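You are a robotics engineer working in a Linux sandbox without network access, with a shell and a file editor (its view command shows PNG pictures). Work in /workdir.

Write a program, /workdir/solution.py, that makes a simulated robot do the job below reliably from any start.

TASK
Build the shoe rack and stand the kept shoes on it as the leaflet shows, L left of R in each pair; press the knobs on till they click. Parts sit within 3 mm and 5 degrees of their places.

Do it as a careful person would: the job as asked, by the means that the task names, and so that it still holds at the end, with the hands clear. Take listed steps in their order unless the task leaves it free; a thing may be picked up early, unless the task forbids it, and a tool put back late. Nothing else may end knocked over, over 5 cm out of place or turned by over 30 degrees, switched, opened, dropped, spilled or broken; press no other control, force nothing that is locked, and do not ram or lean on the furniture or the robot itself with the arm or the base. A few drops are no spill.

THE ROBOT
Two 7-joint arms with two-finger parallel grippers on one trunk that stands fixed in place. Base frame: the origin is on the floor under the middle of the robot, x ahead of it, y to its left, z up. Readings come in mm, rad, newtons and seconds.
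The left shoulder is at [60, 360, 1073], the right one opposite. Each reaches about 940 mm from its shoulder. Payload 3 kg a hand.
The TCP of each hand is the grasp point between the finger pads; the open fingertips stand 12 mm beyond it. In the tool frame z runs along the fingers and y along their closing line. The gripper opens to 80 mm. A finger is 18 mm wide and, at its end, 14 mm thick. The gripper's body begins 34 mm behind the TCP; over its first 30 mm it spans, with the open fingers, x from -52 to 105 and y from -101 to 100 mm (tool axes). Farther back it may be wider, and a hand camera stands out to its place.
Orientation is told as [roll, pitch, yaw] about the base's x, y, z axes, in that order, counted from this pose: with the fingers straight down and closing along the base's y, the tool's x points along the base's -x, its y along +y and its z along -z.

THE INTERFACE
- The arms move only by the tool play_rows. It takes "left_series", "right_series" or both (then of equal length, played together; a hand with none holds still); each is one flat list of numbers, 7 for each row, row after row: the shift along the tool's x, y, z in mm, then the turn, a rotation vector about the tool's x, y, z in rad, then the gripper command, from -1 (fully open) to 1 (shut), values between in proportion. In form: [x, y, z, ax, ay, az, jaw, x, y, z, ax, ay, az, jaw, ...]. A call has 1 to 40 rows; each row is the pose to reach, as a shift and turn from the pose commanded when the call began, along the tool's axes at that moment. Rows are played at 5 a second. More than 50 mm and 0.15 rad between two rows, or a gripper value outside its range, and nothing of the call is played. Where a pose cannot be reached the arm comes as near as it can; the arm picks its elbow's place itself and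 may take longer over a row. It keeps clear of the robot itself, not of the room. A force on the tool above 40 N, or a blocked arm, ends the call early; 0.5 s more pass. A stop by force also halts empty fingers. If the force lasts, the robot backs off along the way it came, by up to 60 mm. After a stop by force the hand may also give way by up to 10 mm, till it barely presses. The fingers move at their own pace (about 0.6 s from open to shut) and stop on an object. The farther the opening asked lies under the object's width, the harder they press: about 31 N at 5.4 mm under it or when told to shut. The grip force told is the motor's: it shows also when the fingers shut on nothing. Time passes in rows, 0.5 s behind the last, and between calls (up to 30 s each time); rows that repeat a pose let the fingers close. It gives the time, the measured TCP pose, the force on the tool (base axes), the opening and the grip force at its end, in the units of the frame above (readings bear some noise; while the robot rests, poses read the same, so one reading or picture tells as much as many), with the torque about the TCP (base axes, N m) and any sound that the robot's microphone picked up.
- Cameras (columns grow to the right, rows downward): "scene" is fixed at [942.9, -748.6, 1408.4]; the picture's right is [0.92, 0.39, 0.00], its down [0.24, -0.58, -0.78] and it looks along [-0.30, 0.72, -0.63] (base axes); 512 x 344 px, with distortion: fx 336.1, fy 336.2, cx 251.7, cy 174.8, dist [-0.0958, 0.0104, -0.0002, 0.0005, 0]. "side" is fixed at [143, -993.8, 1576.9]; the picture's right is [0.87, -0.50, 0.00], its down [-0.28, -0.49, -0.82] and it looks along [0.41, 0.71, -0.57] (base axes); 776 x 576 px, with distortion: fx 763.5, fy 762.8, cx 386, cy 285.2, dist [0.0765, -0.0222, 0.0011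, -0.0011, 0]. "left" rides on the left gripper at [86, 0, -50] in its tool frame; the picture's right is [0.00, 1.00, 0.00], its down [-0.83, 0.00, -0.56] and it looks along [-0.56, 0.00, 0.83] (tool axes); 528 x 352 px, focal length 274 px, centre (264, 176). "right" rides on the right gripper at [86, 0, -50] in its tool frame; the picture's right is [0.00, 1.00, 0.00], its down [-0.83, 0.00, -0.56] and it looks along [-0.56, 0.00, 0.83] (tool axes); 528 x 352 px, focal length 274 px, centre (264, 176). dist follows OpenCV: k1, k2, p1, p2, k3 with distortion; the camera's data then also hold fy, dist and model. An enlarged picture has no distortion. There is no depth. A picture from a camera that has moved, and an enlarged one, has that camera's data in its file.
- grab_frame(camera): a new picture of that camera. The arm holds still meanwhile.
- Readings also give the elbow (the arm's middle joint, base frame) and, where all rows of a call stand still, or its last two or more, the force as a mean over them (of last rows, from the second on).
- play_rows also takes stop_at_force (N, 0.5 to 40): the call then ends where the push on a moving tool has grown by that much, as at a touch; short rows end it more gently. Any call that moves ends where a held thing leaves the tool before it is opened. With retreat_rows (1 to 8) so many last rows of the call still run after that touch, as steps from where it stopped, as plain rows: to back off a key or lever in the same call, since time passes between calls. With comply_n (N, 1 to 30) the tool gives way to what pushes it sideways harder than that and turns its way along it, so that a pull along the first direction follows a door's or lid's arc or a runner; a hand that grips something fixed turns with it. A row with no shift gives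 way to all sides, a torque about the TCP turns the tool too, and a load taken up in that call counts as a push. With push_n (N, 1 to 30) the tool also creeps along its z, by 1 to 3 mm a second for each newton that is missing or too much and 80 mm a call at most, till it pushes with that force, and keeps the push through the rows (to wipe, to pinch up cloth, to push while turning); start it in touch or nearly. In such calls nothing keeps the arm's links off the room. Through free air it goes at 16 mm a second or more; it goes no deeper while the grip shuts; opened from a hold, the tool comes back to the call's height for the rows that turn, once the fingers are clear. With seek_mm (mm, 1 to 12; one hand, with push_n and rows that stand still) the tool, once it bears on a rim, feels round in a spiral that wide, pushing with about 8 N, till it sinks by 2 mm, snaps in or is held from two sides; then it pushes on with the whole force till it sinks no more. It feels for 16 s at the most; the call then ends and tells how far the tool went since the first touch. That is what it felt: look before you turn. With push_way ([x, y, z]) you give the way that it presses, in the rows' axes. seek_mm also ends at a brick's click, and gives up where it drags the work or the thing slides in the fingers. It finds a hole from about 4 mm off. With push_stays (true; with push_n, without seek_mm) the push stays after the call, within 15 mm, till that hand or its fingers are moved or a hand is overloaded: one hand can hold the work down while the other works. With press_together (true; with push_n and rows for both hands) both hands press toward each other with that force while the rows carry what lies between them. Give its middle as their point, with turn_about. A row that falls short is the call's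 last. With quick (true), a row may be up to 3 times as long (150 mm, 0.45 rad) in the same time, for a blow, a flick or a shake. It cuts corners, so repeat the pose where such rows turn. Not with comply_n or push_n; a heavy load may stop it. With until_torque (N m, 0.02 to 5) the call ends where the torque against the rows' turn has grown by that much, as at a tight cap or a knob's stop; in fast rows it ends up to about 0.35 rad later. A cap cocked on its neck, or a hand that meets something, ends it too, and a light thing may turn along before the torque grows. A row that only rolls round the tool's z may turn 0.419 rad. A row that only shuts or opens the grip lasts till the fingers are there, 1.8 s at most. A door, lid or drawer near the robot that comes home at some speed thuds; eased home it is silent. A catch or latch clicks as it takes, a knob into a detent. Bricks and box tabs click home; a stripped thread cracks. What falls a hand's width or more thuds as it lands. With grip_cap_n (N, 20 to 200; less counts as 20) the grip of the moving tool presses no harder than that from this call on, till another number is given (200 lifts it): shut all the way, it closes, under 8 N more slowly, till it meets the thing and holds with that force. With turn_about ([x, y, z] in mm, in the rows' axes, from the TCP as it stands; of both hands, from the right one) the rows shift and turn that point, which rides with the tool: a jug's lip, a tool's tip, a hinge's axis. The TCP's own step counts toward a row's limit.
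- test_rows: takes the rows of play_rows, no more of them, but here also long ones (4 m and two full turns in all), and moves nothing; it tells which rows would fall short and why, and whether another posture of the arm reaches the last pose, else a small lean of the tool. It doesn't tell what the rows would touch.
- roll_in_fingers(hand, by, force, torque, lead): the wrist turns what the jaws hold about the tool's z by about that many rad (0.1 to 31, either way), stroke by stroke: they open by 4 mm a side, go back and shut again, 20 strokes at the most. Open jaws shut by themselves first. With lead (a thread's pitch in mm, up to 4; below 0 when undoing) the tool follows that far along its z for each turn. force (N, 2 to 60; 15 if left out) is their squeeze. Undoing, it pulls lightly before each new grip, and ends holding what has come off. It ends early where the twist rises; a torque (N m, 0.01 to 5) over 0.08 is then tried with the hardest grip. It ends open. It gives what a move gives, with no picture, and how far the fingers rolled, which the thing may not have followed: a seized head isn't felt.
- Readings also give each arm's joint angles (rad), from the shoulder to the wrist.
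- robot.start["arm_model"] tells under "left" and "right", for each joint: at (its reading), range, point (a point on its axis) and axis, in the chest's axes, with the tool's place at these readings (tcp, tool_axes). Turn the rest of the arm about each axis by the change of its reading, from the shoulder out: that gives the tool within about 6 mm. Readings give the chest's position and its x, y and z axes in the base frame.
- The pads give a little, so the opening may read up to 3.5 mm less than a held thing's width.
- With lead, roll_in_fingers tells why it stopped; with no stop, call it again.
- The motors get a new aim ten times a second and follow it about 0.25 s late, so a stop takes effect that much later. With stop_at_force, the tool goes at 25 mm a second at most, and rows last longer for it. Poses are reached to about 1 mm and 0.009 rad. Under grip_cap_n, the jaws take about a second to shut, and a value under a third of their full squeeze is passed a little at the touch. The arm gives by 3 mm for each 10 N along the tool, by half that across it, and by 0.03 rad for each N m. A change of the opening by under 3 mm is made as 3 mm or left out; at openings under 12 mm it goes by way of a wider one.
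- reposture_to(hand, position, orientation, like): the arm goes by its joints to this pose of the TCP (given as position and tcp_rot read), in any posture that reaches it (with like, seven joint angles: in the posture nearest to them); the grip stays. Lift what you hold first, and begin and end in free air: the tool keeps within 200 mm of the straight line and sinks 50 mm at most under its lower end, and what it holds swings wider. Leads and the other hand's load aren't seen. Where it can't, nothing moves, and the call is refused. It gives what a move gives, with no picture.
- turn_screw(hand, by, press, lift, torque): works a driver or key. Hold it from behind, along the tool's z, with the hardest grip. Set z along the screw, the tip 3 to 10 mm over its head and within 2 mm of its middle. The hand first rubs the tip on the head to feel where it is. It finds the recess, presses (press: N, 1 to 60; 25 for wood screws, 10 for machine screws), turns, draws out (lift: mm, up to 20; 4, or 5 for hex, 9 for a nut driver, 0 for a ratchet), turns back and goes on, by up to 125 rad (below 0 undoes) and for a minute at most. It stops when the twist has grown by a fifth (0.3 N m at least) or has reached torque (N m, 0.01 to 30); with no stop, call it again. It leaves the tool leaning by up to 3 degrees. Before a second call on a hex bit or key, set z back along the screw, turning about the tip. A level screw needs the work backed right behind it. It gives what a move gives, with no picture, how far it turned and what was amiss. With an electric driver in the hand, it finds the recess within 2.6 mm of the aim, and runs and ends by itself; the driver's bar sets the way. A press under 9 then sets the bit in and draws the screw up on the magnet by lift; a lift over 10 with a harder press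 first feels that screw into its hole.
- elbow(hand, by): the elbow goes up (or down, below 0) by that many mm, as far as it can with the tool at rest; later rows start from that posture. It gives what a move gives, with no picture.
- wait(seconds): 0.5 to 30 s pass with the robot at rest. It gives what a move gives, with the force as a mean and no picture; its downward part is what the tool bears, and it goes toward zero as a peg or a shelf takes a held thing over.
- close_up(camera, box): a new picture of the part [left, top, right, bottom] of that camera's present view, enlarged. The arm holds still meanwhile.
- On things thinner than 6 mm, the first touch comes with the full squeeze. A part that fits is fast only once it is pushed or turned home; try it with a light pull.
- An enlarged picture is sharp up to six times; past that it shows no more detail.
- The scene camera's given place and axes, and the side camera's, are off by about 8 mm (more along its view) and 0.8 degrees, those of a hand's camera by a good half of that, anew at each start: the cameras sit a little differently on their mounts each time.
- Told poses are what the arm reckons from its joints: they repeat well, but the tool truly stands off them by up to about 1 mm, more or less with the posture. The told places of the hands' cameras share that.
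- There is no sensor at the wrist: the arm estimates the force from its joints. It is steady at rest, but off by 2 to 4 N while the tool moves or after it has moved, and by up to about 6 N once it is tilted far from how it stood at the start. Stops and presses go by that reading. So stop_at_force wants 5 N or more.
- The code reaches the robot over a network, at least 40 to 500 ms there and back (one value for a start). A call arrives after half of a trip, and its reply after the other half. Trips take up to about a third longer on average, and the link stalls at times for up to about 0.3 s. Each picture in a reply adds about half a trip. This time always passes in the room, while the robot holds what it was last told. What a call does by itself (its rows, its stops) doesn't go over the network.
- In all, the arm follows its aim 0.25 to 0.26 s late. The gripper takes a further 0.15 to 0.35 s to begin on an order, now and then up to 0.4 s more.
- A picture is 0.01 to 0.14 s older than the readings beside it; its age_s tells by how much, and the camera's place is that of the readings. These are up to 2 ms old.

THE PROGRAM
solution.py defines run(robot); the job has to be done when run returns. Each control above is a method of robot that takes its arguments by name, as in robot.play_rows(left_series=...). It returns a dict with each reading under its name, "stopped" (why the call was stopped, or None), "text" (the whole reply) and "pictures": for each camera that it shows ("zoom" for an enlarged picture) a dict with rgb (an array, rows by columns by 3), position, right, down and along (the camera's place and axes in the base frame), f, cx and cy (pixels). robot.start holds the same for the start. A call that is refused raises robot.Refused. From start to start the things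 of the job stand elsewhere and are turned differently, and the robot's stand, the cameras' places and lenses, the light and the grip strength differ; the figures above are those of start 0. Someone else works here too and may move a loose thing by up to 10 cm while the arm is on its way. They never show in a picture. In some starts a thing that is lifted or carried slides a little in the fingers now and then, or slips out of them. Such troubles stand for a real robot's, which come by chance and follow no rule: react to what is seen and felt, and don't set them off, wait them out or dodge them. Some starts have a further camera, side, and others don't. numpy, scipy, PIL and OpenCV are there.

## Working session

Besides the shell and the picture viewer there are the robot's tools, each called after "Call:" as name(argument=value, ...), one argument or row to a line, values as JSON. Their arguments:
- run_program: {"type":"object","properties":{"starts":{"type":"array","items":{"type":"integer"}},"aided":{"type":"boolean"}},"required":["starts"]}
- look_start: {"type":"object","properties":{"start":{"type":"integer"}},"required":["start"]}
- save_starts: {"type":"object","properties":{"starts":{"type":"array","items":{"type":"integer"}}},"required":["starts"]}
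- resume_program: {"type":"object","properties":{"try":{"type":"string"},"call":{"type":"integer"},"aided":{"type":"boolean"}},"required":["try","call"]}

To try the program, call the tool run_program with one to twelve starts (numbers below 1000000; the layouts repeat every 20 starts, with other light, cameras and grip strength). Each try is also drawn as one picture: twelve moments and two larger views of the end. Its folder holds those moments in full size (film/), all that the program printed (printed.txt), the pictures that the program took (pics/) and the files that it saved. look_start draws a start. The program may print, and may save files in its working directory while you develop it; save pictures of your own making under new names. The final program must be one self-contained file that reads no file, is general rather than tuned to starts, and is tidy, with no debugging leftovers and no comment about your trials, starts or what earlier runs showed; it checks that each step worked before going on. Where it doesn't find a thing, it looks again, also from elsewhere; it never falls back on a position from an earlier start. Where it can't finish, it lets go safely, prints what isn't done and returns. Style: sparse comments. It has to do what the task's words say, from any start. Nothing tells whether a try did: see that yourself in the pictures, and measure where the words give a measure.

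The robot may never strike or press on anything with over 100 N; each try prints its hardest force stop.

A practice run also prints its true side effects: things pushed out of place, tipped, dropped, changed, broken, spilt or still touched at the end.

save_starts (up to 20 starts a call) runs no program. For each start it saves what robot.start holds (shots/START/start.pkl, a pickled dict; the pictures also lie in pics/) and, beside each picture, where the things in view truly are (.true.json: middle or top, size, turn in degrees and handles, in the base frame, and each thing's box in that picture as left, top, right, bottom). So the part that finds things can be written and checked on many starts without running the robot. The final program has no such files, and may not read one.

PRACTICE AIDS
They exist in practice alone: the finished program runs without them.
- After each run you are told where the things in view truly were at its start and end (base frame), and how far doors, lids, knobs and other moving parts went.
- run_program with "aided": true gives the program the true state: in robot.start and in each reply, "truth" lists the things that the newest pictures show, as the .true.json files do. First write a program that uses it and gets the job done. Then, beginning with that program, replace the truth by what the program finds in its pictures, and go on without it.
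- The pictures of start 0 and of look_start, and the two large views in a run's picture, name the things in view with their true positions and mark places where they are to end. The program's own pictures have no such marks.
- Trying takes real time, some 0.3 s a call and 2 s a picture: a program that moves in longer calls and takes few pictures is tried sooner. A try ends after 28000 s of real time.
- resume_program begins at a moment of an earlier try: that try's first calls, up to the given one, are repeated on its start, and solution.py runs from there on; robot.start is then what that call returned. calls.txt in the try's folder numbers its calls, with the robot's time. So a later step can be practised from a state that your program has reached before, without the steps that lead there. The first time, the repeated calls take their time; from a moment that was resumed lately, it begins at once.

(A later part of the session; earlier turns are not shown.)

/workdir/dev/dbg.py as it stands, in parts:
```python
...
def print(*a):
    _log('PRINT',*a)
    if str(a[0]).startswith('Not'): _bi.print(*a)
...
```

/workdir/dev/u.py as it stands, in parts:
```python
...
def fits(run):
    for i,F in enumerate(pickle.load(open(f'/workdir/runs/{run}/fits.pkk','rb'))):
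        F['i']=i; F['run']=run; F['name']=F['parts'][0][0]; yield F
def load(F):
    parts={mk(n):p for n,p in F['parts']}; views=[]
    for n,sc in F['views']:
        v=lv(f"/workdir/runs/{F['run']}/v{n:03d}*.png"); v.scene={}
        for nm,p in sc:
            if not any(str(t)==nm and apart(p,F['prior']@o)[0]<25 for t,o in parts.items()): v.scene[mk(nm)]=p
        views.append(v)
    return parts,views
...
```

```bash
cd /workdir && head -c 29000 src/3job.py
```

```text
# ---------------------------------------------------------------- the job

TOP = Post.BODY + Shelf.height
RELEASE = 7.0
Step = collections.namedtuple("Step", "like place")
Plan = collections.namedtuple("Plan", "arm hold slant width opening spin")


def leaflet():
    """The things in the leaflet's order, each with its place counted from the top of the base."""
    def pair(kind, y, z):
        return [Step(Shoe(kind, side), shift(0, y + 31.5 * side, z + Frame.SLATS)) for side in (1, -1)]

    return [*pair("boot", 0, 0),
            *(Step(Post(), rigid(corner)) for corner in Frame.CORNERS),
            Step(Shelf(), shift(z=TOP)),
            *(Step(Knob(), rigid(corner) @ shift(z=TOP + 0.5)) for corner in Frame.CORNERS),
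            *pair("strap shoe", 67, TOP),
            *pair("trainer", -67, TOP)]


def way_out(pose):
    """The direction in which fingers come clear of a thing."""
    return pose[:3, 2] if lean(pose) < 60 else np.array([0, 0, 1.0])


def headroom(thing, grasp):
    """How far a thing stands out beyond the place where it is gripped."""
    return ((put(thing.pose, thing.bounds) - at(grasp)) @ way_out(thing.pose)).max()


def on_table(thing):
    return lean(thing.pose) < 1 and put(thing.pose, thing.bounds)[:, 2].min() < TABLE + 8


class Job:
    def __init__(self, robot):
        self.robot = robot
        self.arms = self.left, self.right = Arm(robot, "left"), Arm(robot, "right")
        self.base = Base()
        self.todo = leaflet()
        self.built = {self.base: np.eye(4)}
        self.loose = []
        self.strayed = {}
        self.vacant = collections.defaultdict(list)
        self.corrections = collections.Counter()
        self.held = self.holder = self.in_hand = self.grip = None
        self.misses = 0
        self.watcher = None
        self.latest = self.right, None

    # ------------------------------------------------------------ moving about

    def scene(self):
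        things = [*self.built, *self.loose]
        return {thing: thing.pose for thing in things if thing.pose is not None and thing is not self.held}

    def obstacles(self, but=None):
        return np.vstack([np.zeros((0, 3)), *(put(pose, thing.surface)
                                              for thing, pose in self.scene().items() if thing is not but)])

    def moving_parts(self, arm, opening):
        """The hand and its load, with their places in the tool frame; the load may slide down."""
        load = [(self.held, self.in_hand @ shift(z=z)) for z in (0, -20)] if arm is self.holder else []
        return [(Hand(opening or arm.width), np.eye(4)), *load]

    def travel(self, arm, goal, opening=None):
        """Takes the hand up, over everything and down to a goal, or as near as it reaches."""
        if apart(arm.aim, goal)[0] > 60:
            arm.raise_elbow()
        points, parts, goal = self.obstacles(), self.moving_parts(arm, opening), arm.within_reach(goal)
        hang = max(goal[2, 3] - put(goal @ offset, part.bounds)[:, 2].min() for part, offset in parts)
        height = max(arm.aim[2, 3], goal[2, 3])
        if norm((at(goal) - at(arm.aim))[:2]) > 60:
            height = max(height, TABLE + 95 + hang)
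        while True:
            up, over = (arm.within_reach(at_height(pose, height)) for pose in (arm.aim, goal))
            gaps = [min(part.gap(pose @ offset, points) for part, offset in parts)
                    for pose in arm.between(up, over, 20)]
            if min(gaps) > min(14, apart(up, over)[0] + 3 * apart(up, over)[1]) or height > 1080:
                break
            height += 15
        pace = 30 if arm is self.holder else 45
        if arm is self.left and over[1, 3] > max(up[1, 3] + 200, 250):
            arm.go(up, *arm.between(up, over, 20)[:len(gaps) // 2 + 1][-1:], pace=pace, opening=opening)
            arm.raise_elbow()
            up = arm.aim
        arm.go(up, over, goal, pace=pace, opening=opening)

    def hover(self, arm, pose):
        """Takes the hand to a pose for looking, or as much higher as it needs to be."""
        opening = None if arm is self.holder else OPEN
        points, parts = self.obstacles(), self.moving_parts(arm, opening)
        while not all(part.comes_down(arm.within_reach(pose) @ offset, points, 10) for part, offset in parts):
            pose = shift(z=15) @ pose
        self.travel(arm, pose, opening)

    def park(self, arm):
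        beside = 0 if self.base.pose is None else self.base.pose[1, 3]
        rest = hand((460, max(beside + 380, 370), 1090) if arm is self.left else (420, -500, 1080))
        if apart(arm.aim, rest)[0] > 30:
            self.travel(arm, rest)

    def make_way(self, arm):
        self.park(self.right if arm is self.left else self.left)

    # ------------------------------------------------------------ looking

    def look(self, arm, points=None, margin=0.12):
        view = arm.look(points, margin)
        view.balance, view.scene = arm.balance, self.scene()
        view.scene.update({Hand(other.width): other.pose for other in self.arms if other is not arm})
        if self.held:
            view.scene[self.held] = self.holder.pose @ self.in_hand
        return view

    def lacks(self, like):
        """Whether more things of a kind are still to be fitted than are known."""
        return (sum(step.like.kind == like.kind for step in self.todo)
                > sum(thing.kind == like.kind for thing in self.loose))

    def forget_moved(self, view, like):
        for thing in self.loose[:]:
            if thing.kind == like.kind and view.shows(view.pixels(put(thing.pose, thing.bounds))).mean() > 0.7:
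                pose, share = fit(thing.pose, {thing: np.eye(4)}, [view], RESTING)
                if share < max(thing.least_share, 0.6) or apart(pose, thing.pose)[0] > 6:
                    self.loose.remove(thing)
                    del view.scene[thing]

    def notice(self, arm, view, like):
        """Notes the things of one kind that stand upright on the table in a picture."""
        for guess in like.guesses(view, like.floor):
            known = [put(pose, thing.bounds) for thing, pose in self.scene().items() if thing.kind == like.kind]
            if sample(view.cover(known), view.pixels(put(guess, [like.bounds.mean(0)])))[0]:
                continue
            thing = copy.copy(like)
            closer = self.look(arm, put(guess, like.bounds), 0.05) if isinstance(like, (Shoe, Frame)) else view
            pose, share = thing.identify(closer, guess)
            if share > max(thing.least_share, 0.65):
                thing.pose = view.scene[thing] = level(pose)
                self.loose.append(thing)
            if not self.lacks(like):
                return

    def admit(self, thing, pose, share):
        if share > thing.least_share:
            thing.pose = settled(pose)
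            self.loose.append(thing)
        return thing in self.loose

    def track(self, arm, view, like):
        """Looks from two sides at each patch of a thing's colour, to find it however it lies."""
        for pixel in like.spots(view):
            deck = max((thing for thing in self.built if isinstance(thing, Frame)), key=lambda thing: thing.pose[2, 3])
            place = view.on_plane(pixel, deck.pose[2, 3] + 15)
            if (abs(put(inv(deck.pose), place)[:2]) > (90, 165)).any():
                place = view.on_plane(pixel, TABLE + 30)
            if not (300 < place[0] < 950 and -650 < place[1] < 500):
                continue
            views, thing = [], copy.copy(like)
            for yaw in (-90 * arm.side, 0):
                self.hover(arm, overlook(place, arm.bearing(place) + yaw, min(place[2] + 220, 1090)))
                views.append(self.look(arm, place + ring(np.ptp(like.bounds) / 2 + 25, 0), 0))
            if self.admit(thing, *thing.tumbled(views, place)):
                return

    def lookouts(self, like):
        """Where to look for a kind of thing: where it was lost, beside the base, then all over the table."""
        if like.kind in self.strayed:
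            arm, (x, y, _) = self.strayed[like.kind]
            for aside in (0, 130, -110) if isinstance(like, Shelf) else [0]:
                yield arm, hand((x - 50, y + aside, 1100), 0, 12)
        if self.base.pose is not None:
            x, y, _ = at(self.base.pose)
            yield {Shoe: (self.right, hand((x - 150, y - 310, 1080), 0, 10)),
                   Post: (self.left, hand((x - 110, y + 90, 1080), 30, 5)),
                   Shelf: (self.left, hand((x - 140, y + 370, 1100), 0, 10)),
                   Knob: (self.left, hand((x - 200, y + 30, 1040), 0, 10)),
                   Base: (self.left, hand((x - 120, y + 30, 1100), 0, 10))}[type(like)]
        for y, x in itertools.product((170, 400, -80, -400), (520, 400, 680)):
            yield self.left if y > 0 else self.right, hand((x, y, 1100), 0, 10)

    def search(self, like):
        """Takes pictures from one lookout after the other."""
        for arm, pose in self.lookouts(like):
            self.make_way(arm)
            self.hover(arm, pose)
            yield arm, self.look(arm)

    def find(self, like):
        """The loose things of a name; they are looked for if none is known."""
        def known():
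            return [thing for thing in self.loose if str(thing) == str(like)]

        if known():
            return known()
        views = []
        for arm, view in self.search(like):
            views.append(view)
            for kind in [Shoe(kind) for kind in Shoe.GRIPS] if isinstance(like, Shoe) else [like]:
                self.forget_moved(view, kind)
                if self.lacks(kind) and not (isinstance(kind, Shoe) and kind.kind in self.strayed):
                    self.notice(arm, view, kind)
                if self.lacks(kind) and isinstance(kind, Coloured):
                    self.track(arm, view, kind)
                if self.lacks(kind) and isinstance(kind, Shelf) and len(views) > 2:
                    self.admit(Shelf(), *kind.tumbled(views[-5:]))
            if known():
                return known()
        raise Trouble(f"no {like} is in sight")

    def measure_rack(self, views, prior=None, spread=(20, 20, 1, 0.15, 0.15, 10), reach=8.0):
        if prior is None:
            prior = level(at_height(self.base.pose, TABLE + Base.height))
        parts = {thing: place for thing, place in self.built.items() if not isinstance(thing, Shoe)}
        pose, share = fit(prior, parts, views, spread, reach)
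        if share < (0.58 if any(isinstance(thing, Shelf) for thing in parts) else Base.least_share):
            return False
        for thing, place in self.built.items():
            thing.pose = pose @ place
        return True

    def spot_rack(self, arm, view):
        """Finds the rack in a picture, wherever it stands now."""
        if self.base.pose is not None and self.measure_rack([view]):
            return True
        frame, place = [part for part in self.built.items() if isinstance(part[0], Frame)][-1]
        for guess in frame.guesses(view, TABLE + Base.height + place[2, 3] - frame.height):
            closer = self.look(arm, put(guess, frame.bounds), 0.03)
            seen, share = frame.identify(closer, guess, (20, 20, 15, 0.1, 0.1, 10))
            if share > 0.58 and abs(seen[2, 3] - guess[2, 3]) < 6:
                if self.measure_rack([closer], level(at_height(seen, guess[2, 3])) @ inv(place)):
                    return True
        return False

    def find_rack(self):
        if not any(self.spot_rack(arm, view) for arm, view in self.search(self.base)):
            raise Trouble("the rack's base is not in sight")

    def watch_rack(self, arm):
        """Looks down on the rack to see where it stands now; returns the picture."""
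        top = max(thing.pose[2, 3] for thing in self.scene() if isinstance(thing, Frame))
        for yaw in (0, -30 * arm.side, None):
            if yaw is None:
                self.find_rack()
            self.make_way(arm)
            frame = at_height(level(self.base.pose), top)
            self.hover(arm, overlook(at(frame), heading(frame) + (yaw or 0), min(top + 230, 1080)))
            view = self.look(arm, put(frame, corners((-84, 84), (-160, 160), (0, 60))), 0.03)
            if self.spot_rack(arm, view):
                self.watcher = arm
                return view
        raise Trouble("the rack is not clear to see")

    def align_camera(self, arm):
        """Refines how a camera sits on its hand, by looking at the base from three sides."""
        self.make_way(arm)
        base, sightings = level(at_height(self.base.pose, TABLE + Base.height)), []
        for yaw, height in ((-90, 1020), (45, 980), (0, 945)):
            self.hover(arm, overlook(at(base), heading(base) + yaw * arm.side, height))
            view = self.look(arm, put(base, self.base.bounds), 0.03)
            if self.spot_rack(arm, view):
                sightings.append((view, self.base.measure([view], self.base.pose, (10, 10, 5, 1, 1, 3))[0]))
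        if len(sightings) < 3 or max(apart(seen, base)[0] for _, seen in sightings) > 12:
            raise Trouble("the base was not seen in one place from all sides")
        arm.mount = mount_error(sightings, base, Base.CORNERS) @ arm.mount
        arm.balance = self.base.balance(*sightings[-1])

    def prepare(self):
        for arm in self.arms:
            for place in ((520, 230), (450, 380), (600, 120)):
                arm.go(hand((place[0], place[1] * arm.side, 1100), 0, 10))
                if arm.calibrate():
                    break
        if not self.spot_rack(self.left, self.look(self.left)):
            self.find_rack()
        self.find(Post())
        for arm in self.arms:
            self.align_camera(arm)

    # ------------------------------------------------------------ choosing a grip

    def plan(self, thing, start, goal):
        """The easiest grip that reaches a thing at both its start and its goal, clear of all else."""
        def strain(arm, pose):
            stretch = arm.stretch(shift(z=25) @ pose if pose[2, 3] > 860 else pose)
            twist, tilt = abs(arm.twist(pose)), lean(pose @ DOWN)
            if stretch > 706 or twist > 150 or tilt > 57:
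                return np.inf
            return max(stretch - 670, 0) / 2 + stretch / 40 + max(twist - 60, 0) / 8 + twist / 50 + tilt / 2

        options = []
        arms = [self.left] if isinstance(thing, Shelf) else self.arms
        for arm, (hold, width, rank), slant in itertools.product(arms, thing.holds(), thing.slants):
            cost = strain(arm, start @ hold @ turn(slant)) + 25 * rank + 3 * abs(slant) + 6 * (arm is not self.watcher)
            for spin in [turn(yaw=yaw) for yaw in thing.spins if cost < np.inf]:
                whole = cost + strain(arm, goal @ spin @ hold)
                options += [(whole - play, Plan(arm, hold, turn(slant), width, width + play, spin))
                            for play in (16, 9) if whole < np.inf]
        points = self.obstacles(but=thing)
        for _, plan in sorted(options, key=lambda option: option[0]):
            ends = start @ plan.hold @ plan.slant, goal @ plan.spin @ plan.hold
            if (Hand(plan.opening).comes_down(ends[0], points, 2, way_out(start))
                    and Hand(plan.width + RELEASE).comes_down(ends[1], points, 0)
                    and all(lean(end @ DOWN) < 22 or plan.arm.can_reach(end) for end in ends)):
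                return plan
        return None

    def move_back(self, thing, goal):
        """Puts a thing where one like it lay before, so that it can be taken to its goal from there."""
        points = self.obstacles(but=thing)
        for spot in self.vacant[type(thing)]:
            free = thing.gap(shift(z=20) @ spot, points) > 5 and self.plan(thing, spot, goal)
            plan = free and self.plan(thing, thing.pose, spot)
            if plan:
                self.make_way(plan.arm)
                if not isinstance(thing, Shelf):
                    self.sight(thing, plan)
                self.take(thing, plan)
                self.set_down(spot @ plan.spin)
                return True
        return False

    # ------------------------------------------------------------ taking and letting go

    def lose(self, arm, thing, place):
        self.loose = [other for other in self.loose if other is not thing]
        self.strayed[thing.kind] = arm, place

    def sight(self, thing, plan):
        """Measures a thing from close by, on the way to gripping it."""
        arm, name, views = plan.arm, str(thing), []
        for back, up in ((70, 100), (0, 30)):
            grasp = thing.pose @ plan.hold @ plan.slant
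            over = grasp if lean(grasp @ DOWN) < 29 else shift(z=30) @ level(grasp @ DOWN) @ DOWN
            self.hover(arm, rigid([0, 0, headroom(thing, grasp) + up] - back * level(grasp @ DOWN)[:3, 0]) @ over)
            views.append(self.look(arm, put(thing.pose, thing.bounds), 0.1))
            pose, share = thing.measure(views, thing.pose, RESTING if lean(thing.pose) < 1 else (2, 2, 2, 1, 1, 1))
            if min(share, fit(pose, {thing: np.eye(4)}, views[-1:], RESTING, 3.0)[1]) < thing.least_share:
                self.lose(arm, thing, at(thing.pose))
                raise Trouble(f"the {name} is not where it was")
            thing.pose = moved_to(thing.pose, at(pose)) if isinstance(thing, Knob) else settled(pose)
            if str(thing) != name:
                raise Trouble(f"this is the {thing}, not the {name}")

    def take(self, thing, plan):
        arm, grasp = plan.arm, thing.pose @ plan.hold @ plan.slant
        arm.jaws(plan.opening)
        self.travel(arm, rigid((headroom(thing, grasp) + 20) * way_out(thing.pose)) @ grasp)
        if arm.feel(grasp, 8, 5) and apart(arm.pose, grasp)[0] > 3:
            self.lose(arm, thing, at(thing.pose))
            raise Trouble(f"the fingers met something over the {thing}")
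        if isinstance(thing, Shelf) and on_table(thing):
            arm.bottom_out()
        arm.jaws(0)
        if abs(arm.width - plan.width) > 2 + 0.15 * plan.width:
            arm.jaws(max(plan.opening, arm.width + RELEASE))
            self.lose(arm, thing, at(thing.pose))
            raise Trouble(f"the fingers missed the {thing}")
        self.held, self.holder, self.grip, self.misses = thing, arm, plan, 0
        self.in_hand = plan.slant @ inv(arm.pose) @ thing.pose
        self.in_hand[1, 3] = inv(plan.hold)[1, 3]
        if on_table(thing) and not isinstance(thing, Post):
            self.vacant[type(thing)].append(thing.pose)
        arm.go(shift(z=30) @ arm.aim, pace=8)

    def holding(self):
        """Whether a thing is in hand; one that has slipped out is to be looked for again."""
        if self.held and self.holder.width < 0.4 * self.grip.width:
            self.lose(self.holder, self.held, at(self.holder.pose @ self.in_hand))
            self.held = self.holder = None
        return self.held is not None

    def let_go(self):
        arm = self.holder
        self.held.pose = level(arm.pose @ self.in_hand)
        self.held = self.holder = None
        arm.jaws(arm.width + RELEASE + 1)
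        arm.go(arm.within_reach(shift(z=55) @ arm.aim), pace=15)

    def set_down(self, pose):
        seat = level(pose) @ inv(self.in_hand)
        self.travel(self.holder, shift(z=25) @ seat)
        self.holder.feel(shift(z=-40) @ seat, 6)
        self.let_go()

    def recover(self):
        """Frees the hands after a trouble; a thing that will not go in is put back, to be gripped anew."""
        if self.holding():
            self.holder.jaws(0)
            self.misses += 1
        for arm in self.arms:
            if arm.aim[2, 3] < 1000:
                arm.play(arm.route([arm.within_reach(shift(z=50) @ arm.aim)], 10))
            arm.raise_elbow()
        if self.holding() and self.misses >= 3 and not isinstance(self.held, Post):
            self.set_down(self.held.pose)

    # ------------------------------------------------------------ fitting

    def tool_for(self, place, above=0.0):
        """The tool pose that has the held thing so far above a place on the rack."""
        return shift(z=above) @ level(self.base.pose @ place) @ inv(self.in_hand)

    def aside(self):
        """A small shift, another one after each miss."""
        return rigid((0.3 + 0.3 * self.misses) * (self.misses > 1) * ring(1, 0, 7)[3 * self.misses % 7])

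    def lower(self, place, force):
        """Lowers the held thing till it bears; returns how far it then stands above its place."""
        arm, seat = self.holder, self.tool_for(place)
        for _ in range(3):
            before = arm.pose[2, 3] - seat[2, 3]
            arm.feel(at_height(arm.aim, seat[2, 3] - 3), force)
            if "left the tool" in (arm.reply["stopped"] or "") or arm.width < 3:
                raise Trouble(f"the {self.held} slipped from the fingers")
            left = arm.pose[2, 3] - seat[2, 3]
            if not 2.5 < left < min(before, self.held.entry) - 1:
                break
        return left

    def line_up(self, place, above):
        """Brings a post over its socket, or a knob over its dowel; returns a picture of that."""
        arm = self.holder
        self.travel(arm, self.tool_for(place, self.held.entry + above))
        view = self.look(arm, put(self.base.pose @ place, corners((-22, 22), (-22, 22), (0, 10))))
        if not self.measure_rack([view], None, (2, 2, 0.02, 0.01, 0.01, 0.1), 4.0):
            self.watch_rack(arm)
            raise Trouble("the rack's corner is not where it was")
        return view

    def fit_post(self, place):
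        arm, post, best = self.holder, self.held, (None, 0.0)
        views = [self.line_up(place, 40 if arm.width > 13 else 60), self.look(arm, put(arm.pose @ self.in_hand, post.bounds))]
        for pitch, slide in itertools.product((0, 3, -3), (0, 4, 8) if arm.width > 13 else range(12, 40, 4)):
            slid = arm.pose @ turn(pitch=pitch) @ inv(self.grip.hold) @ shift(z=-slide)
            tool, share = fit(arm.pose, {post: inv(arm.pose) @ slid}, views, (0.3, 0.3, 2, 0.4, 1.5, 0.5), 3.0)
            best = best_of([best, (tool @ inv(arm.pose) @ slid, share - 0.01 * abs(pitch))])
            if share > 0.9:
                break
        if best[1] > 0.3:
            self.in_hand = inv(arm.pose) @ best[0]
        arm.go(self.aside() @ self.tool_for(place, post.entry + 3), pace=12)
        if self.lower(place, 8) > 2.5:
            raise Trouble("the post did not go into its socket")

    def fit_knob(self, place):
        arm = self.holder
        self.line_up(place, 25)
        arm.go(self.aside() @ self.tool_for(place, Knob.entry + 3), pace=12)
        arm.clicked = False
        if self.lower(place, 8) > 8:
            raise Trouble("the knob did not go over its dowel")
        arm.press(25)
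        if not arm.clicked:
            raise Trouble("the knob did not click")

    def corner_views(self, pose, heights, half=25):
        return [self.look(self.right, put(pose, corner + corners((-half, half), (-half, half), heights)))
                for corner in Frame.CORNERS[:3]]

    def watch_posts(self):
        """Sets the right hand's camera beside the rack, to guide the shelf onto the posts."""
        self.hover(self.right, at_height(level(self.base.pose) @ hand((0, -190, 0), 90, -8), 1110))
        whole = self.look(self.right)
        if not (self.spot_rack(self.right, whole) and self.measure_rack(
                [whole, *self.corner_views(self.base.pose, (60, Post.TIP))], self.base.pose, (5, 5, 3, 1, 1, 1), 3.0)):
            raise Trouble("the posts are not where they were")

    def measure_shelf(self):
        """Sees how the shelf hangs in the left hand; returns by how much that has changed."""
        expected, shelf, best = self.left.pose @ self.in_hand, HeldShelf(), (None, 0.0)
        views = self.corner_views(expected @ inv(self.grip.spin), [0], 30)
        for view in views:
            view.scene.pop(self.held)
        for x, z, pitch in itertools.product((0, 7, -7), (2, 8), (0, 2.5, -2.5, 5, -5)):
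            slid = self.left.pose @ shift(x, 0, z) @ turn(pitch=pitch) @ self.in_hand
            best = best_of([best, shelf.measure(views, slid, (5, 10, 5, 3, 1, 1))])
            if best[1] > 0.88:
                break
        if best[1] < 0.8:
            raise Trouble("the shelf's holes are not in sight")
        self.in_hand = inv(self.left.pose) @ best[0]
        return abs(put(best[0], Frame.CORNERS) - put(expected, Frame.CORNERS)).max()

    def regrip_shelf(self, place):
        """Rests the shelf on top of the dowels and takes a full grip of it again."""
        arm = self.left
        self.in_hand = inv(self.grip.hold)
        arm.feel(at_height(arm.aim, self.tool_for(place, Shelf.entry)[2, 3]))
        arm.jaws(self.grip.opening)
        arm.bottom_out()
        arm.jaws(0)
        if not self.holding():
            raise Trouble("the fingers missed the shelf")
        arm.go(shift(z=12) @ arm.aim, pace=8)
        self.measure_shelf()

    def fit_shelf(self, place):
        arm, entry = self.left, Shelf.entry
        if apart(arm.aim, self.tool_for(place, entry))[0] > 260:
            self.travel(arm, self.tool_for(shift(2, 310) @ place, entry + 36))
        self.travel(arm, self.tool_for(shift(2, 6) @ place, entry + 36))
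        if not self.attempt(self.measure_shelf) or apart(self.in_hand, inv(self.grip.hold))[1] > 6:
            self.regrip_shelf(place)
        arm.go(self.tool_for(place, entry + 8), pace=10)
        self.measure_shelf()
        arm.go(self.tool_for(place, entry + 3), pace=10)
        if arm.feel(shift(z=-11) @ arm.aim) or self.measure_shelf() > 3.5 or self.lower(place, 8) > 3:
            raise Trouble("the shelf did not go down on the posts")

    def stand_shoe(self, place):
        self.travel(self.holder, self.tool_for(place, 32))
        if self.lower(place, 5) > 22:
            raise Trouble("the shoe met something over its place")

    def inspect(self):
        """Checks the rack and the shoes in the open; a shoe that is out of place is to be done again."""
        arm, latest = self.latest
        view = self.watch_rack(arm)
        deck = max(place[2, 3] for thing, place in self.built.items() if isinstance(thing, Frame))
        for thing, place in list(self.built.items()):
            if not isinstance(thing, Shoe) or place[2, 3] < deck - 20:
                continue
            goal = self.base.pose @ place
            closer = self.look(arm, put(goal, thing.bounds)) if thing is latest else view
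            pose, share = fit(goal, {thing: np.eye(4)}, [closer], RESTING)
            distance, angle = apart(pose, goal)
            slack = 1 + 0.25 * self.corrections[str(thing)] + 0.8 * (thing is not latest)
            if share < thing.least_share or distance > 1.7 * slack or angle > 3 * slack:
                self.corrections[str(thing)] += 1
                self.todo.insert(0, Step(thing, self.built.pop(thing)))
                if share > thing.least_share:
                    thing.pose = level(pose)
                    self.loose.append(thing)
                else:
                    self.lose(arm, thing, at(goal))

    def fetch(self, step):
        goal = self.base.pose @ step.place
        thing = min(self.find(step.like), key=lambda thing: thing.pose[0, 3] if isinstance(thing, Post)
                    else abs(thing.pose[1, 3] - goal[1, 3]))
        plan = self.plan(thing, thing.pose, goal) if on_table(thing) or not isinstance(thing, Shelf) else None
        if plan is None:
            if self.move_back(thing, goal):
                self.inspect()
            else:
                self.loose.remove(thing)
            raise Trouble(f"no grip took the {thing} straight to its place")
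        if isinstance(thing, Shelf):
            self.watch_posts()
        elif isinstance(thing, Shoe) and plan.arm is not self.watcher:
            self.watch_rack(plan.arm)
        else:
            self.make_way(plan.arm)
        self.sight(thing, plan)
        self.take(thing, plan)

    def advance(self):
        """Does the next step of the leaflet."""
        if not self.holding():
            self.fetch(self.todo[0])
        arm, thing, place = self.holder, self.held, self.todo[0].place
        fitting = {Post: self.fit_post, Shelf: self.fit_shelf, Knob: self.fit_knob, Shoe: self.stand_shoe}
        fitting[type(thing)](place @ self.grip.spin)
        self.todo.pop(0)
        self.loose.remove(thing)
        self.built[thing] = place
        self.latest = arm, thing
        self.attempt(self.let_go)

    def attempt(self, action, *arguments):
        try:
            action(*arguments)
        except (Trouble, self.robot.Refused) as trouble:
            print(f"Trouble: {trouble}")
            return False
        return True

    def persist(self, action, tries=8):
        for _ in range(tries):
            if self.attempt(action):
                return True
         
```

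```bash
cd /workdir && tail -c +29001 src/3job.py
```

```text
   self.attempt(self.recover)
        return False

    def run(self):
        going = self.persist(self.prepare)
        while going and self.todo:
            going = self.persist(self.advance) and self.persist(self.inspect)
        if self.holding():
            self.attempt(self.set_down, self.held.pose)
        for arm in self.arms:
            self.attempt(self.park, arm)
        if not going:
            print("Not done:", ", ".join(str(step.like) for step in self.todo) or "the last check")


def run(robot):
    Job(robot).run()
```

```bash
cd /workdir && ls runs/028_start86 | grep -v '^v[0-9]' ; ls dev; cat dev/tr.py; tail -5 runs/028_start86/log.txt | cut -c1-600; cat runs/028_start86/printed.txt | cut -c1-1500
```

```text
calls.txt
film
film.png
fits.pkk
joints.txt
log.txt
pics
printed.txt
solution.py
all.py
allfake.sh
ba.py
cal.py
col.py
col2.py
col3.py
dbg.py
dbg0.py
drop.py
e1.py
e2.py
e3.py
e4.py
ed.py
ef.py
ev.py
fake.py
fing.py
fing2.py
fixm.py
geo.py
he18.npy
he18L.npy
he18R.npy
he6.pk
lg
lib0.py
lp
m.py
mk.sh
mont.py
paste.py
pr
rect.py
shape.py
shape_b.json
shape_s.json
shape_t.json
sock.py
summ.py
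summ.txt
summ2.py
t1.py
t10.py
t11.py
t12.py
t13.py
t14.py
t15.py
t16.py
t17.py
t18.py
t19.py
t2.py
t20.py
t21.py
t22.py
t23.py
t24.py
t25.py
t26.py
t27.py
t3.py
t4.py
t5.py
t6.py
t7.py
t8.py
t9.py
tr.py
tri.py
u.py
x13.py
x14.py
x15.py
x16.py
x17.py
x18.py
x19.py
x20.py
x21.py
import sys,glob,pickle
# tr.py RUN NAME FROM TO : truth of a thing per picture
r,name,a,b=sys.argv[1:5]; p=None
for f in sorted(glob.glob(f'/workdir/runs/{r}/v*.pk')):
    n=int(f.split('/v')[-1][:3])
    if int(a)<=n<=int(b):
        T=[(t['centre'],t['yaw'],t['tilt']) for t in pickle.load(open(f,'rb'))['truth'] or [] if t['name'].endswith(name)]
        if T and T!=p: print(f.split('/')[-1][:-3],T); p=T
 446 fit351 spot_rack-measure_rack base [130] s0.80 [ 0.2 -0.3 -2. ] [-0.1  0.5 -0. ] err [-1.1 -0.6] z -2.2 yaw -0.6 tilt 0.5/0
 446 fit352 attempt-inspect strap shoe L [130] s0.75 [ 1.8 -0.1 -0. ] [ 0.  -0.1  0.7] err [2.6 0.9] z -2.4 yaw -0.9 tilt 0.4/0
 446 fit353 attempt-inspect strap shoe R [130] s0.72 [0.8 0.6 0.2] [-0.  -0.1  1.4] err [1.9 0.7] z -2.0 yaw -0.2 tilt 0.5/0
 446 fit354 attempt-inspect trainer L [130] s0.70 [-0.2 -0.   0.2] [ 0.  -0.   0.1] err [-0.  -0.9] z -1.9 yaw -0.4 tilt 0.5/0
 447 fit355 attempt-inspect trainer R [131] s0.59 [ 0.6 -0.   0.3] [ 0.  -0.1 -0.3] err [1.1 0.1] z -1.6 yaw -0.9 tilt 0.4/0
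```

```bash
cd /workdir && cat dev/mk.sh; cat dev/dbg.py 2>/dev/null | head -120
```

```text
#!/bin/sh
cd /workdir; cat src/[0-9]*.py > solution.py; for f in "$@"; do cat dev/$f.py >> solution.py; done; python -m py_compile solution.py && rm -rf __pycache__


# DEBUG
import pickle as _pk, sys as _sys, builtins as _bi
np.set_printoptions(precision=1,suppress=True,linewidth=170)
_N=[0]; _TR=[None]; _SPY=[None]; _JOB=[None]; _LOG=open('log.txt','w'); _J=open('joints.txt','w')
def _log(*a): _bi.print(f'{_SPY[0].n:4d}',*a,file=_LOG,flush=True)
def print(*a):
    _log('PRINT',*a)
    if str(a[0]).startswith('Not'): _bi.print(*a)
def _who(d=2):
    f=_sys._getframe(d); o=[]
    while f and len(o)<2:
        n=f.f_code.co_name
        if not n.startswith(('<','_')) and n not in('look','measure','advance','fetch','persist','run','play','call'): o.append(n)
        f=f.f_back
    return '-'.join(o[::-1])
def _sc(d): return [(str(t) if not isinstance(t,Hand) else 'hand',p) for t,p in d.items()]
_vi=View.__init__
def _vinit(self,picture,told,mount,width):
    _vi(self,picture,told,mount,width); _N[0]+=1; self.n=_N[0]; tag=_who()
    d={k:v for k,v in picture.items() if k!='rgb'}; d.update(told=told,mount=mount,width=width,truth=_TR[0]); self.truth=_TR[0]
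    _pk.dump(d,open(f'v{_N[0]:03d}_{tag}.pk','wb')); cv2.imwrite(f'v{_N[0]:03d}_{tag}.png',np.asarray(picture['rgb'])[:,:,::-1])
View.__init__=_vinit
_fit=fit; _FITS=[]
def _cmp(thing,pose,views):
    c=put(pose,thing.bounds.mean(0)*[0,0,1]); T=[t for v in views[-1:] for t in v.truth or [] if t['name'].endswith(thing.kind)]
    if not T: return ''
    t=min(T,key=lambda t:norm(c-t['centre'])); per={'post':90,'knob':1e-3,'base':180,'shelf':180}.get(thing.kind,360)
    a=(heading(pose)-t['yaw']-(0 if thing.kind=='shelf' else 90)+per/2)%per-per/2
    dz=pose[2,3]-t['foot_top_z'][0] if isinstance(thing,Shoe) else c[2]-t['centre'][2]-(6 if thing.kind=='base' else 0)
    return f"err {(c-t['centre'])[:2]} z {dz:.1f} yaw {a:.1f} tilt {lean(pose):.1f}/{t['tilt']}"
def fit(prior,parts,views,spread,*a,**k):
    p,s=_fit(prior,parts,views,spread,*a,**k); t=next(iter(parts)); d=inv(prior)@p
    _FITS.append(dict(who=_who(),prior=prior,parts=_sc(parts),views=[(v.n,_sc(v.scene)) for v in views],spread=spread,a=a,k=k,pose=p,share=s))
    _log(f'fit{len(_FITS)-1}',_who(),t,[v.n for v in views],f's{s:.2f}',at(d),np.degrees(rotvec(d)),_cmp(t,p@parts[t],views))
    return p,s
class _Spy:
    def __init__(s,r): s._r=r; s.start=r.start; s.Refused=r.Refused; s.n=0; _TR[0]=r.start.get('truth'); _SPY[0]=s
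    def __getattr__(s,k):
        def call(**kw):
            r=getattr(s._r,k)(**kw); s.n+=1
            if r.get('pictures'): _TR[0]=r.get('truth')
            if k=='play_rows':
                n='left' if 'left_series' in kw else 'right'; w=_who()
                if r['stopped'] or r.get('heard') or len(kw)>1 or (w.endswith('jaws') and kw[n+'_series'][-1]>.9):
                    _log(w,n,r[n+'_position'],np.degrees(r[n+'_tcp_rot']).round(),'F',r[n+'_wrist_force'],'w',r[n+'_gripper_width'],r[n+'_finger_force'],(r['stopped'] or '')[:90],r.get('heard') or '',f"t{r['time_s']:.0f}",'el',np.int32(r[n+'_elbow']))
            if k in('play_rows','elbow'):
                n=kw.get('hand') or n; _bi.print(s.n,k[:5],n,np.int32(r[n+'_position']),np.int32(np.degrees(r[n+'_tcp_rot'])),np.int32(r[n+'_elbow']),np.int32(np.degrees(r[n+'_joint angles'])),'|'.join(l for l in r['text'].split('\n') if not l.startswith(('left_','right_','time_s','chest')))[:400],file=_J,flush=True)
            return r
        return call
_run=run
def run(robot):
    try: _run(_Spy(robot))
    finally: _pk.dump(_FITS,open('fits.pkk','wb'))
```

```bash
cd /workdir && cat > dev/acc.py <<'E'
import sys,glob,pickle,numpy as np
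np.set_printoptions(precision=1,suppress=True,linewidth=200)
G={'boot L':31.5,'boot R':-31.5,'strap L':98.5,'strap R':35.5,'trainer L':-35.5,'trainer R':-98.5}
A={}
first=True
for r in sorted(sum([glob.glob(f'/workdir/runs/{n}_start*') for n in sys.argv[1:]],[])):
    fs=sorted(glob.glob(r+'/v*.pk'))
    if not fs: continue
    T={}
    for f in fs:
        for t in pickle.load(open(f,'rb'))['truth'] or []: T[t['name']]=t
    if first: print([ (k) for k in T]); print(T[next(iter(T))]); first=False
E
python dev/acc.py 028
```

```text
['shoe rack base', 'slatted rack shelf', 'rack post', 'toddler boot', 'toddler strap shoe', 'toddler trainer', 'rack knob']
{'name': 'shoe rack base', 'centre': [586.0, 100.0, 757.0], 'size': [320.0, 168.0, 34.0], 'yaw': -91.0, 'tilt': 0, 'foot_top_z': [740.0, 774.0]}
```

```bash
cd /workdir && cat > dev/acc.py <<'E'
import sys,glob,pickle,numpy as np
np.set_printoptions(precision=1,suppress=True,linewidth=200)
G={'toddler boot':[31.5,-31.5],'toddler strap shoe':[98.5,35.5],'toddler trainer':[-35.5,-98.5]}
A={}
for r in sorted(sum([glob.glob(f'/workdir/runs/{n}_start*') for n in sys.argv[1:]],[])):
    fs=sorted(glob.glob(r+'/v*.pk'))
    if not fs: continue
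    E={}
    for f in fs:
        T=pickle.load(open(f,'rb'))['truth'] or []
        b=[t for t in T if t['name']=='shoe rack base']
        if not b: continue
        b=b[0]; a=np.radians((b['yaw']+90+90)%180-90); R=np.array([[np.cos(a),np.sin(a)],[-np.sin(a),np.cos(a)]])
        for t in T:
            if t['name'] in G and t['foot_top_z'][0]>750:
                p=R@(np.array(t['centre'][:2])-b['centre'][:2])
                for y in G[t['name']]:
                    if np.hypot(p[0],p[1]-y)<8: E[t['name'][8:]+str(y)]=[p[0],p[1]-y,(t['yaw']-b['yaw']+90)%180-90]
    print(r[-11:],' '.join(f'{v[0]:4.1f},{v[1]:4.1f},{v[2]:2.0f}|' for k,v in sorted(E.items())))
    for k,v in E.items(): A.setdefault(k,[]).append(v)
for k,v in sorted(A.items()): print(k,np.mean(v,0).round(2).tolist(),np.std(v,0).round(2).tolist(),np.hypot(*np.array(v)[:,:2].T).max().round(1))
E
python dev/acc.py 024 028
```

```text
024_start72 -1.9,-1.5, 0| -1.3,-0.3, 1| -2.0,-1.2, 1| -1.4,-0.0, 0| -0.1,-0.6, 1|  0.3,-0.9, 0|
024_start80  0.2,-1.5, 0| -1.1, 0.5, 1| -1.2,-1.5, 2| -1.4,-1.5, 0| -0.8, 0.5, 1| -0.5,-0.6, 0|
024_start81 -1.0, 0.5, 0| -1.0, 0.5, 2| -1.0,-0.5, 1|  0.0,-0.5, 1|  0.0, 1.5, 1| -1.0, 1.5, 0|
024_start82  0.0,-0.5,-1| -1.0,-0.5, 1| -1.0, 0.5, 0|  0.0, 0.5, 0|  0.0,-0.5, 0| -1.0, 0.5, 0|
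024_start83 -1.8,-1.6, 0| -1.1,-0.5, 2|  0.8,-1.5, 0| -0.4,-0.5, 0| -0.7,-0.5,-1| -2.5,-0.6, 0|
024_start84  0.0,-1.5, 0|  0.0,-0.5, 1| -1.0,-0.5, 0| -1.0,-1.5,-1| -1.0,-0.5, 1|  0.0,-1.5, 0|
024_start85 -0.6,-1.5,-1|  0.6, 0.5, 1| -1.4, 0.5, 1|  1.7,-0.5, 0|  0.4, 0.5, 0|  0.3,-0.5,-1|
024_start86 -1.4,-1.5, 0| -0.6, 0.5, 1|
024_start87 -0.6,-0.5, 0|  0.6, 0.5, 1|  0.6,-0.5, 0|  0.7,-0.5, 0| -0.6, 0.5, 0| -1.7, 0.5,-1|
024_start88 -1.5,-1.5,-2| -1.7,-0.1, 1| -0.4,-1.3, 0| -1.7, 0.2, 0| -0.7, 0.4, 1| -1.4,-0.9, 1|
024_start89  0.4,-0.6,-1| -0.4, 0.6, 1| -0.7,-0.4, 0|  0.8,-0.9,-1| -1.2,-0.8, 0| -0.7,-0.1, 1|
024_start90 -1.0,-1.5,-1| -1.0,-0.5, 0| -1.0,-0.5, 0|  0.0,-2.5,-1|  0.0,-1.5, 0| -2.0,-1.5,-1|
028_start86  0.6,-1.5, 0|  1.5,-0.5, 0| -0.6,-0.5, 1|  0.3,-1.5, 1| -0.4, 0.5, 0| -1.3,-0.5, 0|
028_start90  0.0,-1.5,-1| -1.0,-0.5, 0| -2.0, 0.5, 0| -1.0,-0.5,-1| -1.0,-1.5, 0| -2.0,-1.5,-1|
028_start91  0.4,-0.6, 0| -0.4, 0.6, 1|  0.4,-1.3, 0| -2.4, 0.8, 0| -0.3, 0.3, 1|  0.3,-0.0, 0|
028_start93  0.4,-2.6,-1|  0.8,-0.4, 2| -0.4,-1.4, 0|  1.2,-1.2, 0| -0.4,-1.6, 0| -0.1,-0.7,-1|
028_start94 -0.9,-0.6, 0| -0.1, 0.5, 1|  0.8,-1.5, 1|  0.5, 0.6,-1| -1.8, 0.4, 0| -1.5,-0.6,-1|
028_start95 -0.4,-2.5, 0| -0.5,-0.5, 2| -2.6,-1.5, 2| -1.7,-1.5, 0| -1.4,-0.5, 1| -1.3,-0.5, 0|
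028_start96 -0.2,-2.5,-1|  1.1,-0.5, 1| -0.8,-1.5, 0|  1.4,-1.5,-1| -1.2, 0.5, 0| -0.5,-0.5,-1|
028_start97 -1.2,-0.5,-1|  0.2,-0.4, 1| -1.5, 0.7,-1| -0.2,-1.2, 0| -0.4, 1.4, 0| -0.8, 1.3,-1|
028_start98 -0.6,-1.5,-1| -0.4, 0.5, 2| -1.4,-0.5,-1| -0.3,-0.5, 0| -0.6, 0.5,-1| -0.7, 0.5,-1|
028_start99  0.2,-2.6, 0| -0.4,-0.4, 1| -2.1, 0.7, 0| -0.9,-1.3, 0|  0.1,-0.6, 1| -0.1, 0.4, 0|
boot-31.5 [-0.5, -1.34, -0.5] [0.74, 0.77, 0.58] 2.6
boot31.5 [-0.33, -0.04, 1.09] [0.81, 0.48, 0.6] 1.7
strap shoe35.5 [-0.88, -0.62, 0.33] [0.93, 0.78, 0.78] 3.0
strap shoe98.5 [-0.27, -0.74, -0.19] [1.09, 0.82, 0.59] 2.5
trainer-35.5 [-0.58, -0.08, 0.29] [0.54, 0.86, 0.63] 1.8
trainer-98.5 [-0.87, -0.31, -0.33] [0.8, 0.82, 0.64] 2.6
```

```bash
cd /workdir && cat > dev/acc2.py <<'E'
import sys,glob,pickle,numpy as np,collections
np.set_printoptions(precision=2,suppress=True,linewidth=200)
A=collections.defaultdict(list)
for r in sorted(sum([glob.glob(f'/workdir/runs/{n}_start*') for n in sys.argv[1:]],[])):
    try: F=pickle.load(open(r+'/fits.pkk','rb'))
    except Exception: continue
    V={int(f.split('/v')[-1][:3]):f for f in glob.glob(r+'/v*.pk')}
    for i,f in enumerate(F):
        name=f['parts'][0][0]; who=f['who']
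        d=pickle.load(open(V[f['views'][-1][0]],'rb')); T=d['truth'] or []
        p=f['pose']
        if name[-2:] in(' L',' R'):
            if 'sight' in who:
                if len(f['views'])<2: continue
                o=F[i+1] if name[-1]=='L' else F[i-1]
                if o['share']>f['share']: continue
                key='sight'
            elif 'inspect' in who: key='inspect'+('Z' if 'watch' not in V[f['views'][-1][0]] else 'W')
            else: continue
            T=[t for t in T if t['name'].endswith(name[:-2])]
        elif name=='base' and 'watch_rack' in V[f['views'][-1][0]]:
            key='rack'+('S' if any(n=='shelf' for n,_ in f['parts']) else 'B'); T=[t for t in T if t['name'].endswith('base')]
            name+=' '+('right' if any(n=='hand' and q[1,3]>200 for n,q in f['views'][-1][1]) else 'left')
        else: continue
        if not T or f['share']<0.5: continue
        t=min(T,key=lambda t:np.hypot(*(p[:2,3]-t['centre'][:2]))); e=p[:2,3]-t['centre'][:2]
        if np.hypot(*e)>5: continue
        A[key,name].append([*e,*(p[:2,:2].T@e)])
for k,v in sorted(A.items()): print(k,len(v),np.mean(v,0),np.std(v,0))
E
python dev/acc2.py 024 028
```

```text
('inspectW', 'boot L') 119 [ 0.2  -0.49  0.2  -0.49] [0.76 0.82 0.76 0.83]
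('inspectW', 'boot R') 89 [ 0.24 -0.23  0.24 -0.23] [0.91 0.95 0.91 0.95]
('inspectW', 'strap shoe L') 90 [1.11 0.57 1.1  0.58] [0.69 0.89 0.69 0.89]
('inspectW', 'strap shoe R') 52 [1.13 0.48 1.12 0.46] [0.49 0.78 0.51 0.79]
('inspectW', 'trainer L') 27 [ 0.38 -0.47  0.36 -0.46] [0.61 0.92 0.62 0.92]
('inspectZ', 'boot L') 26 [ 0.41 -0.14  0.39 -0.14] [0.59 0.75 0.6  0.75]
('inspectZ', 'boot R') 30 [0.29 0.22 0.29 0.24] [0.7  0.78 0.68 0.79]
('inspectZ', 'strap shoe L') 27 [0.81 0.06 0.82 0.08] [0.81 0.77 0.8  0.77]
('inspectZ', 'strap shoe R') 37 [1.09 0.31 1.1  0.29] [0.68 0.91 0.68 0.91]
('inspectZ', 'trainer L') 25 [ 0.59 -0.56  0.58 -0.54] [0.62 0.78 0.62 0.8 ]
('inspectZ', 'trainer R') 27 [ 1.36 -0.38  1.34 -0.37] [0.93 0.93 0.93 0.97]
('rackB', 'base left') 84 [-0.66 -0.57 -0.66 -0.55] [0.86 0.81 0.86 0.82]
('rackB', 'base right') 85 [-0.21 -0.37 -0.23 -0.36] [0.5  0.96 0.5  0.96]
('rackS', 'base left') 127 [-0.59 -1.08 -0.58 -1.08] [0.9  0.96 0.91 0.97]
('rackS', 'base right') 150 [-0.   -0.44 -0.02 -0.43] [0.64 1.06 0.66 1.05]
('sight', 'boot L') 26 [-0.01 -0.34 -0.02 -0.33] [0.63 0.8  0.63 0.8 ]
('sight', 'boot R') 30 [0.04 0.78 0.   0.8 ] [0.59 0.7  0.57 0.7 ]
('sight', 'strap shoe L') 27 [ 0.41 -0.34  0.28 -0.41] [0.69 0.77 0.74 0.74]
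('sight', 'strap shoe R') 40 [0.66 0.24 0.65 0.32] [0.84 1.19 0.83 1.18]
('sight', 'trainer L') 26 [ 0.75 -0.71  0.81 -0.65] [0.59 0.59 0.6  0.58]
('sight', 'trainer R') 27 [0.87 0.25 0.88 0.23] [0.49 0.75 0.47 0.76]
```

```bash
cd /workdir && cat > dev/acc3.py <<'E'
import sys,glob,pickle,numpy as np,collections
np.set_printoptions(precision=1,suppress=True,linewidth=200)
for r in sorted(sum([glob.glob(f'/workdir/runs/{n}_start*') for n in sys.argv[1:]],[])):
    try: F=pickle.load(open(r+'/fits.pkk','rb'))
    except Exception: continue
    V={int(f.split('/v')[-1][:3]):f for f in glob.glob(r+'/v*.pk')}
    o=[]
    for i,f in enumerate(F):
        name=f['parts'][0][0]; who=f['who']
        if name[-2:] in(' L',' R') and 'inspect' in who:
            d=np.linalg.inv(f['prior'])@f['pose']; z='watch' not in V[f['views'][-1][0]]
            a=np.degrees(np.arctan2(d[1,0],d[0,0]))
            if np.hypot(*d[:2,3])>1.7*(1 if z else 1.8) or abs(a)>3*(1 if z else 1.8) or f['share']<0.5: o.append(f"{name}{'' if z else '(W)'} {d[:2,3]} {a:.1f} s{f['share']:.2f}")
    print(r[-11:],'; '.join(o))
E
python dev/acc3.py 024 028
```

```text
024_start72 
024_start80 boot R [ 1.8 -1.4] -0.2 s0.65; strap shoe L [3.5 0.8] -0.2 s0.76; strap shoe R [ 2.6 -0.7] 1.1 s0.86; trainer R [ 1.9 -0.4] -0.3 s0.71
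024_start81 boot L [1.6 1. ] 0.6 s0.77; strap shoe R [2.2 3.8] 3.1 s0.87; trainer R [-1.9  1.4] 0.2 s0.62; trainer R [-1.9  0.8] -0.2 s0.65
024_start82 strap shoe R [1.6 1.5] -0.0 s0.87
024_start83 
024_start84 strap shoe L [2.6 0.7] -2.1 s0.69; strap shoe R [-0.  0.] -0.0 s0.00; strap shoe R [ 1.3 -1.8] -0.8 s0.86; trainer L [ 2.9 -2. ] -3.5 s0.81
024_start85 strap shoe R [2.7 2.4] 3.3 s0.85
024_start86 
024_start87 boot L [1.5 0.9] 0.7 s0.81
024_start88 boot L [-1.8  1.8] 2.6 s0.85; boot R [-2.1 -0.5] -0.8 s0.66; boot R [-2.7 -1.1] -1.8 s0.66; trainer R [4.8 0.7] 2.9 s0.63
024_start89 strap shoe R [2.1 4.3] 4.5 s0.86
024_start90 strap shoe R [ 2.1 -0.8] 0.2 s0.87; trainer R [ 2.3 -1.2] 0.4 s0.60
028_start86 boot L [0.9 1.5] 0.6 s0.78; boot R [ 2.  -0.1] 0.1 s0.63; boot R [ 1.2 -2.1] -0.5 s0.65; strap shoe R [1.9 4.3] 5.0 s0.83; strap shoe R [ 2.8 -0.2] 0.7 s0.83
028_start90 strap shoe L [ 1.6 -0.5] -0.4 s0.72; strap shoe R [2.3 1.6] 2.2 s0.89; strap shoe R [-1.   1.4] -0.1 s0.89; trainer R [ 1.8 -0.9] 0.2 s0.58
028_start91 
028_start93 boot R [ 1.1 -1.6] 0.5 s0.71; boot R [ 1.3 -2.1] -0.1 s0.72; strap shoe R [2.7 5.7] 4.6 s0.85; trainer L [ 1.9 -0.4] -1.0 s0.85
028_start94 trainer L [ 5.2 -1.4] -3.3 s0.81
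028_start95 boot R [ 0.3 -2.2] -0.1 s0.68; boot R [ 0.9 -1.5] 0.3 s0.69; strap shoe R [1.5 2.2] 2.7 s0.86; trainer R [ 1.6 -0.6] 0.0 s0.60
028_start96 strap shoe R [1.2 3. ] 2.9 s0.88
028_start97 strap shoe L [0.3 1.7] -0.8 s0.76; strap shoe R [1.8 0.8] 2.3 s0.89
028_start98 strap shoe R [ 2.  -1.2] 0.0 s0.88
028_start99 strap shoe L [1.  1.5] -0.3 s0.72; strap shoe R [2.6 0.1] 0.7 s0.88; strap shoe R [-0.7  1.8] 0.0 s0.87
```

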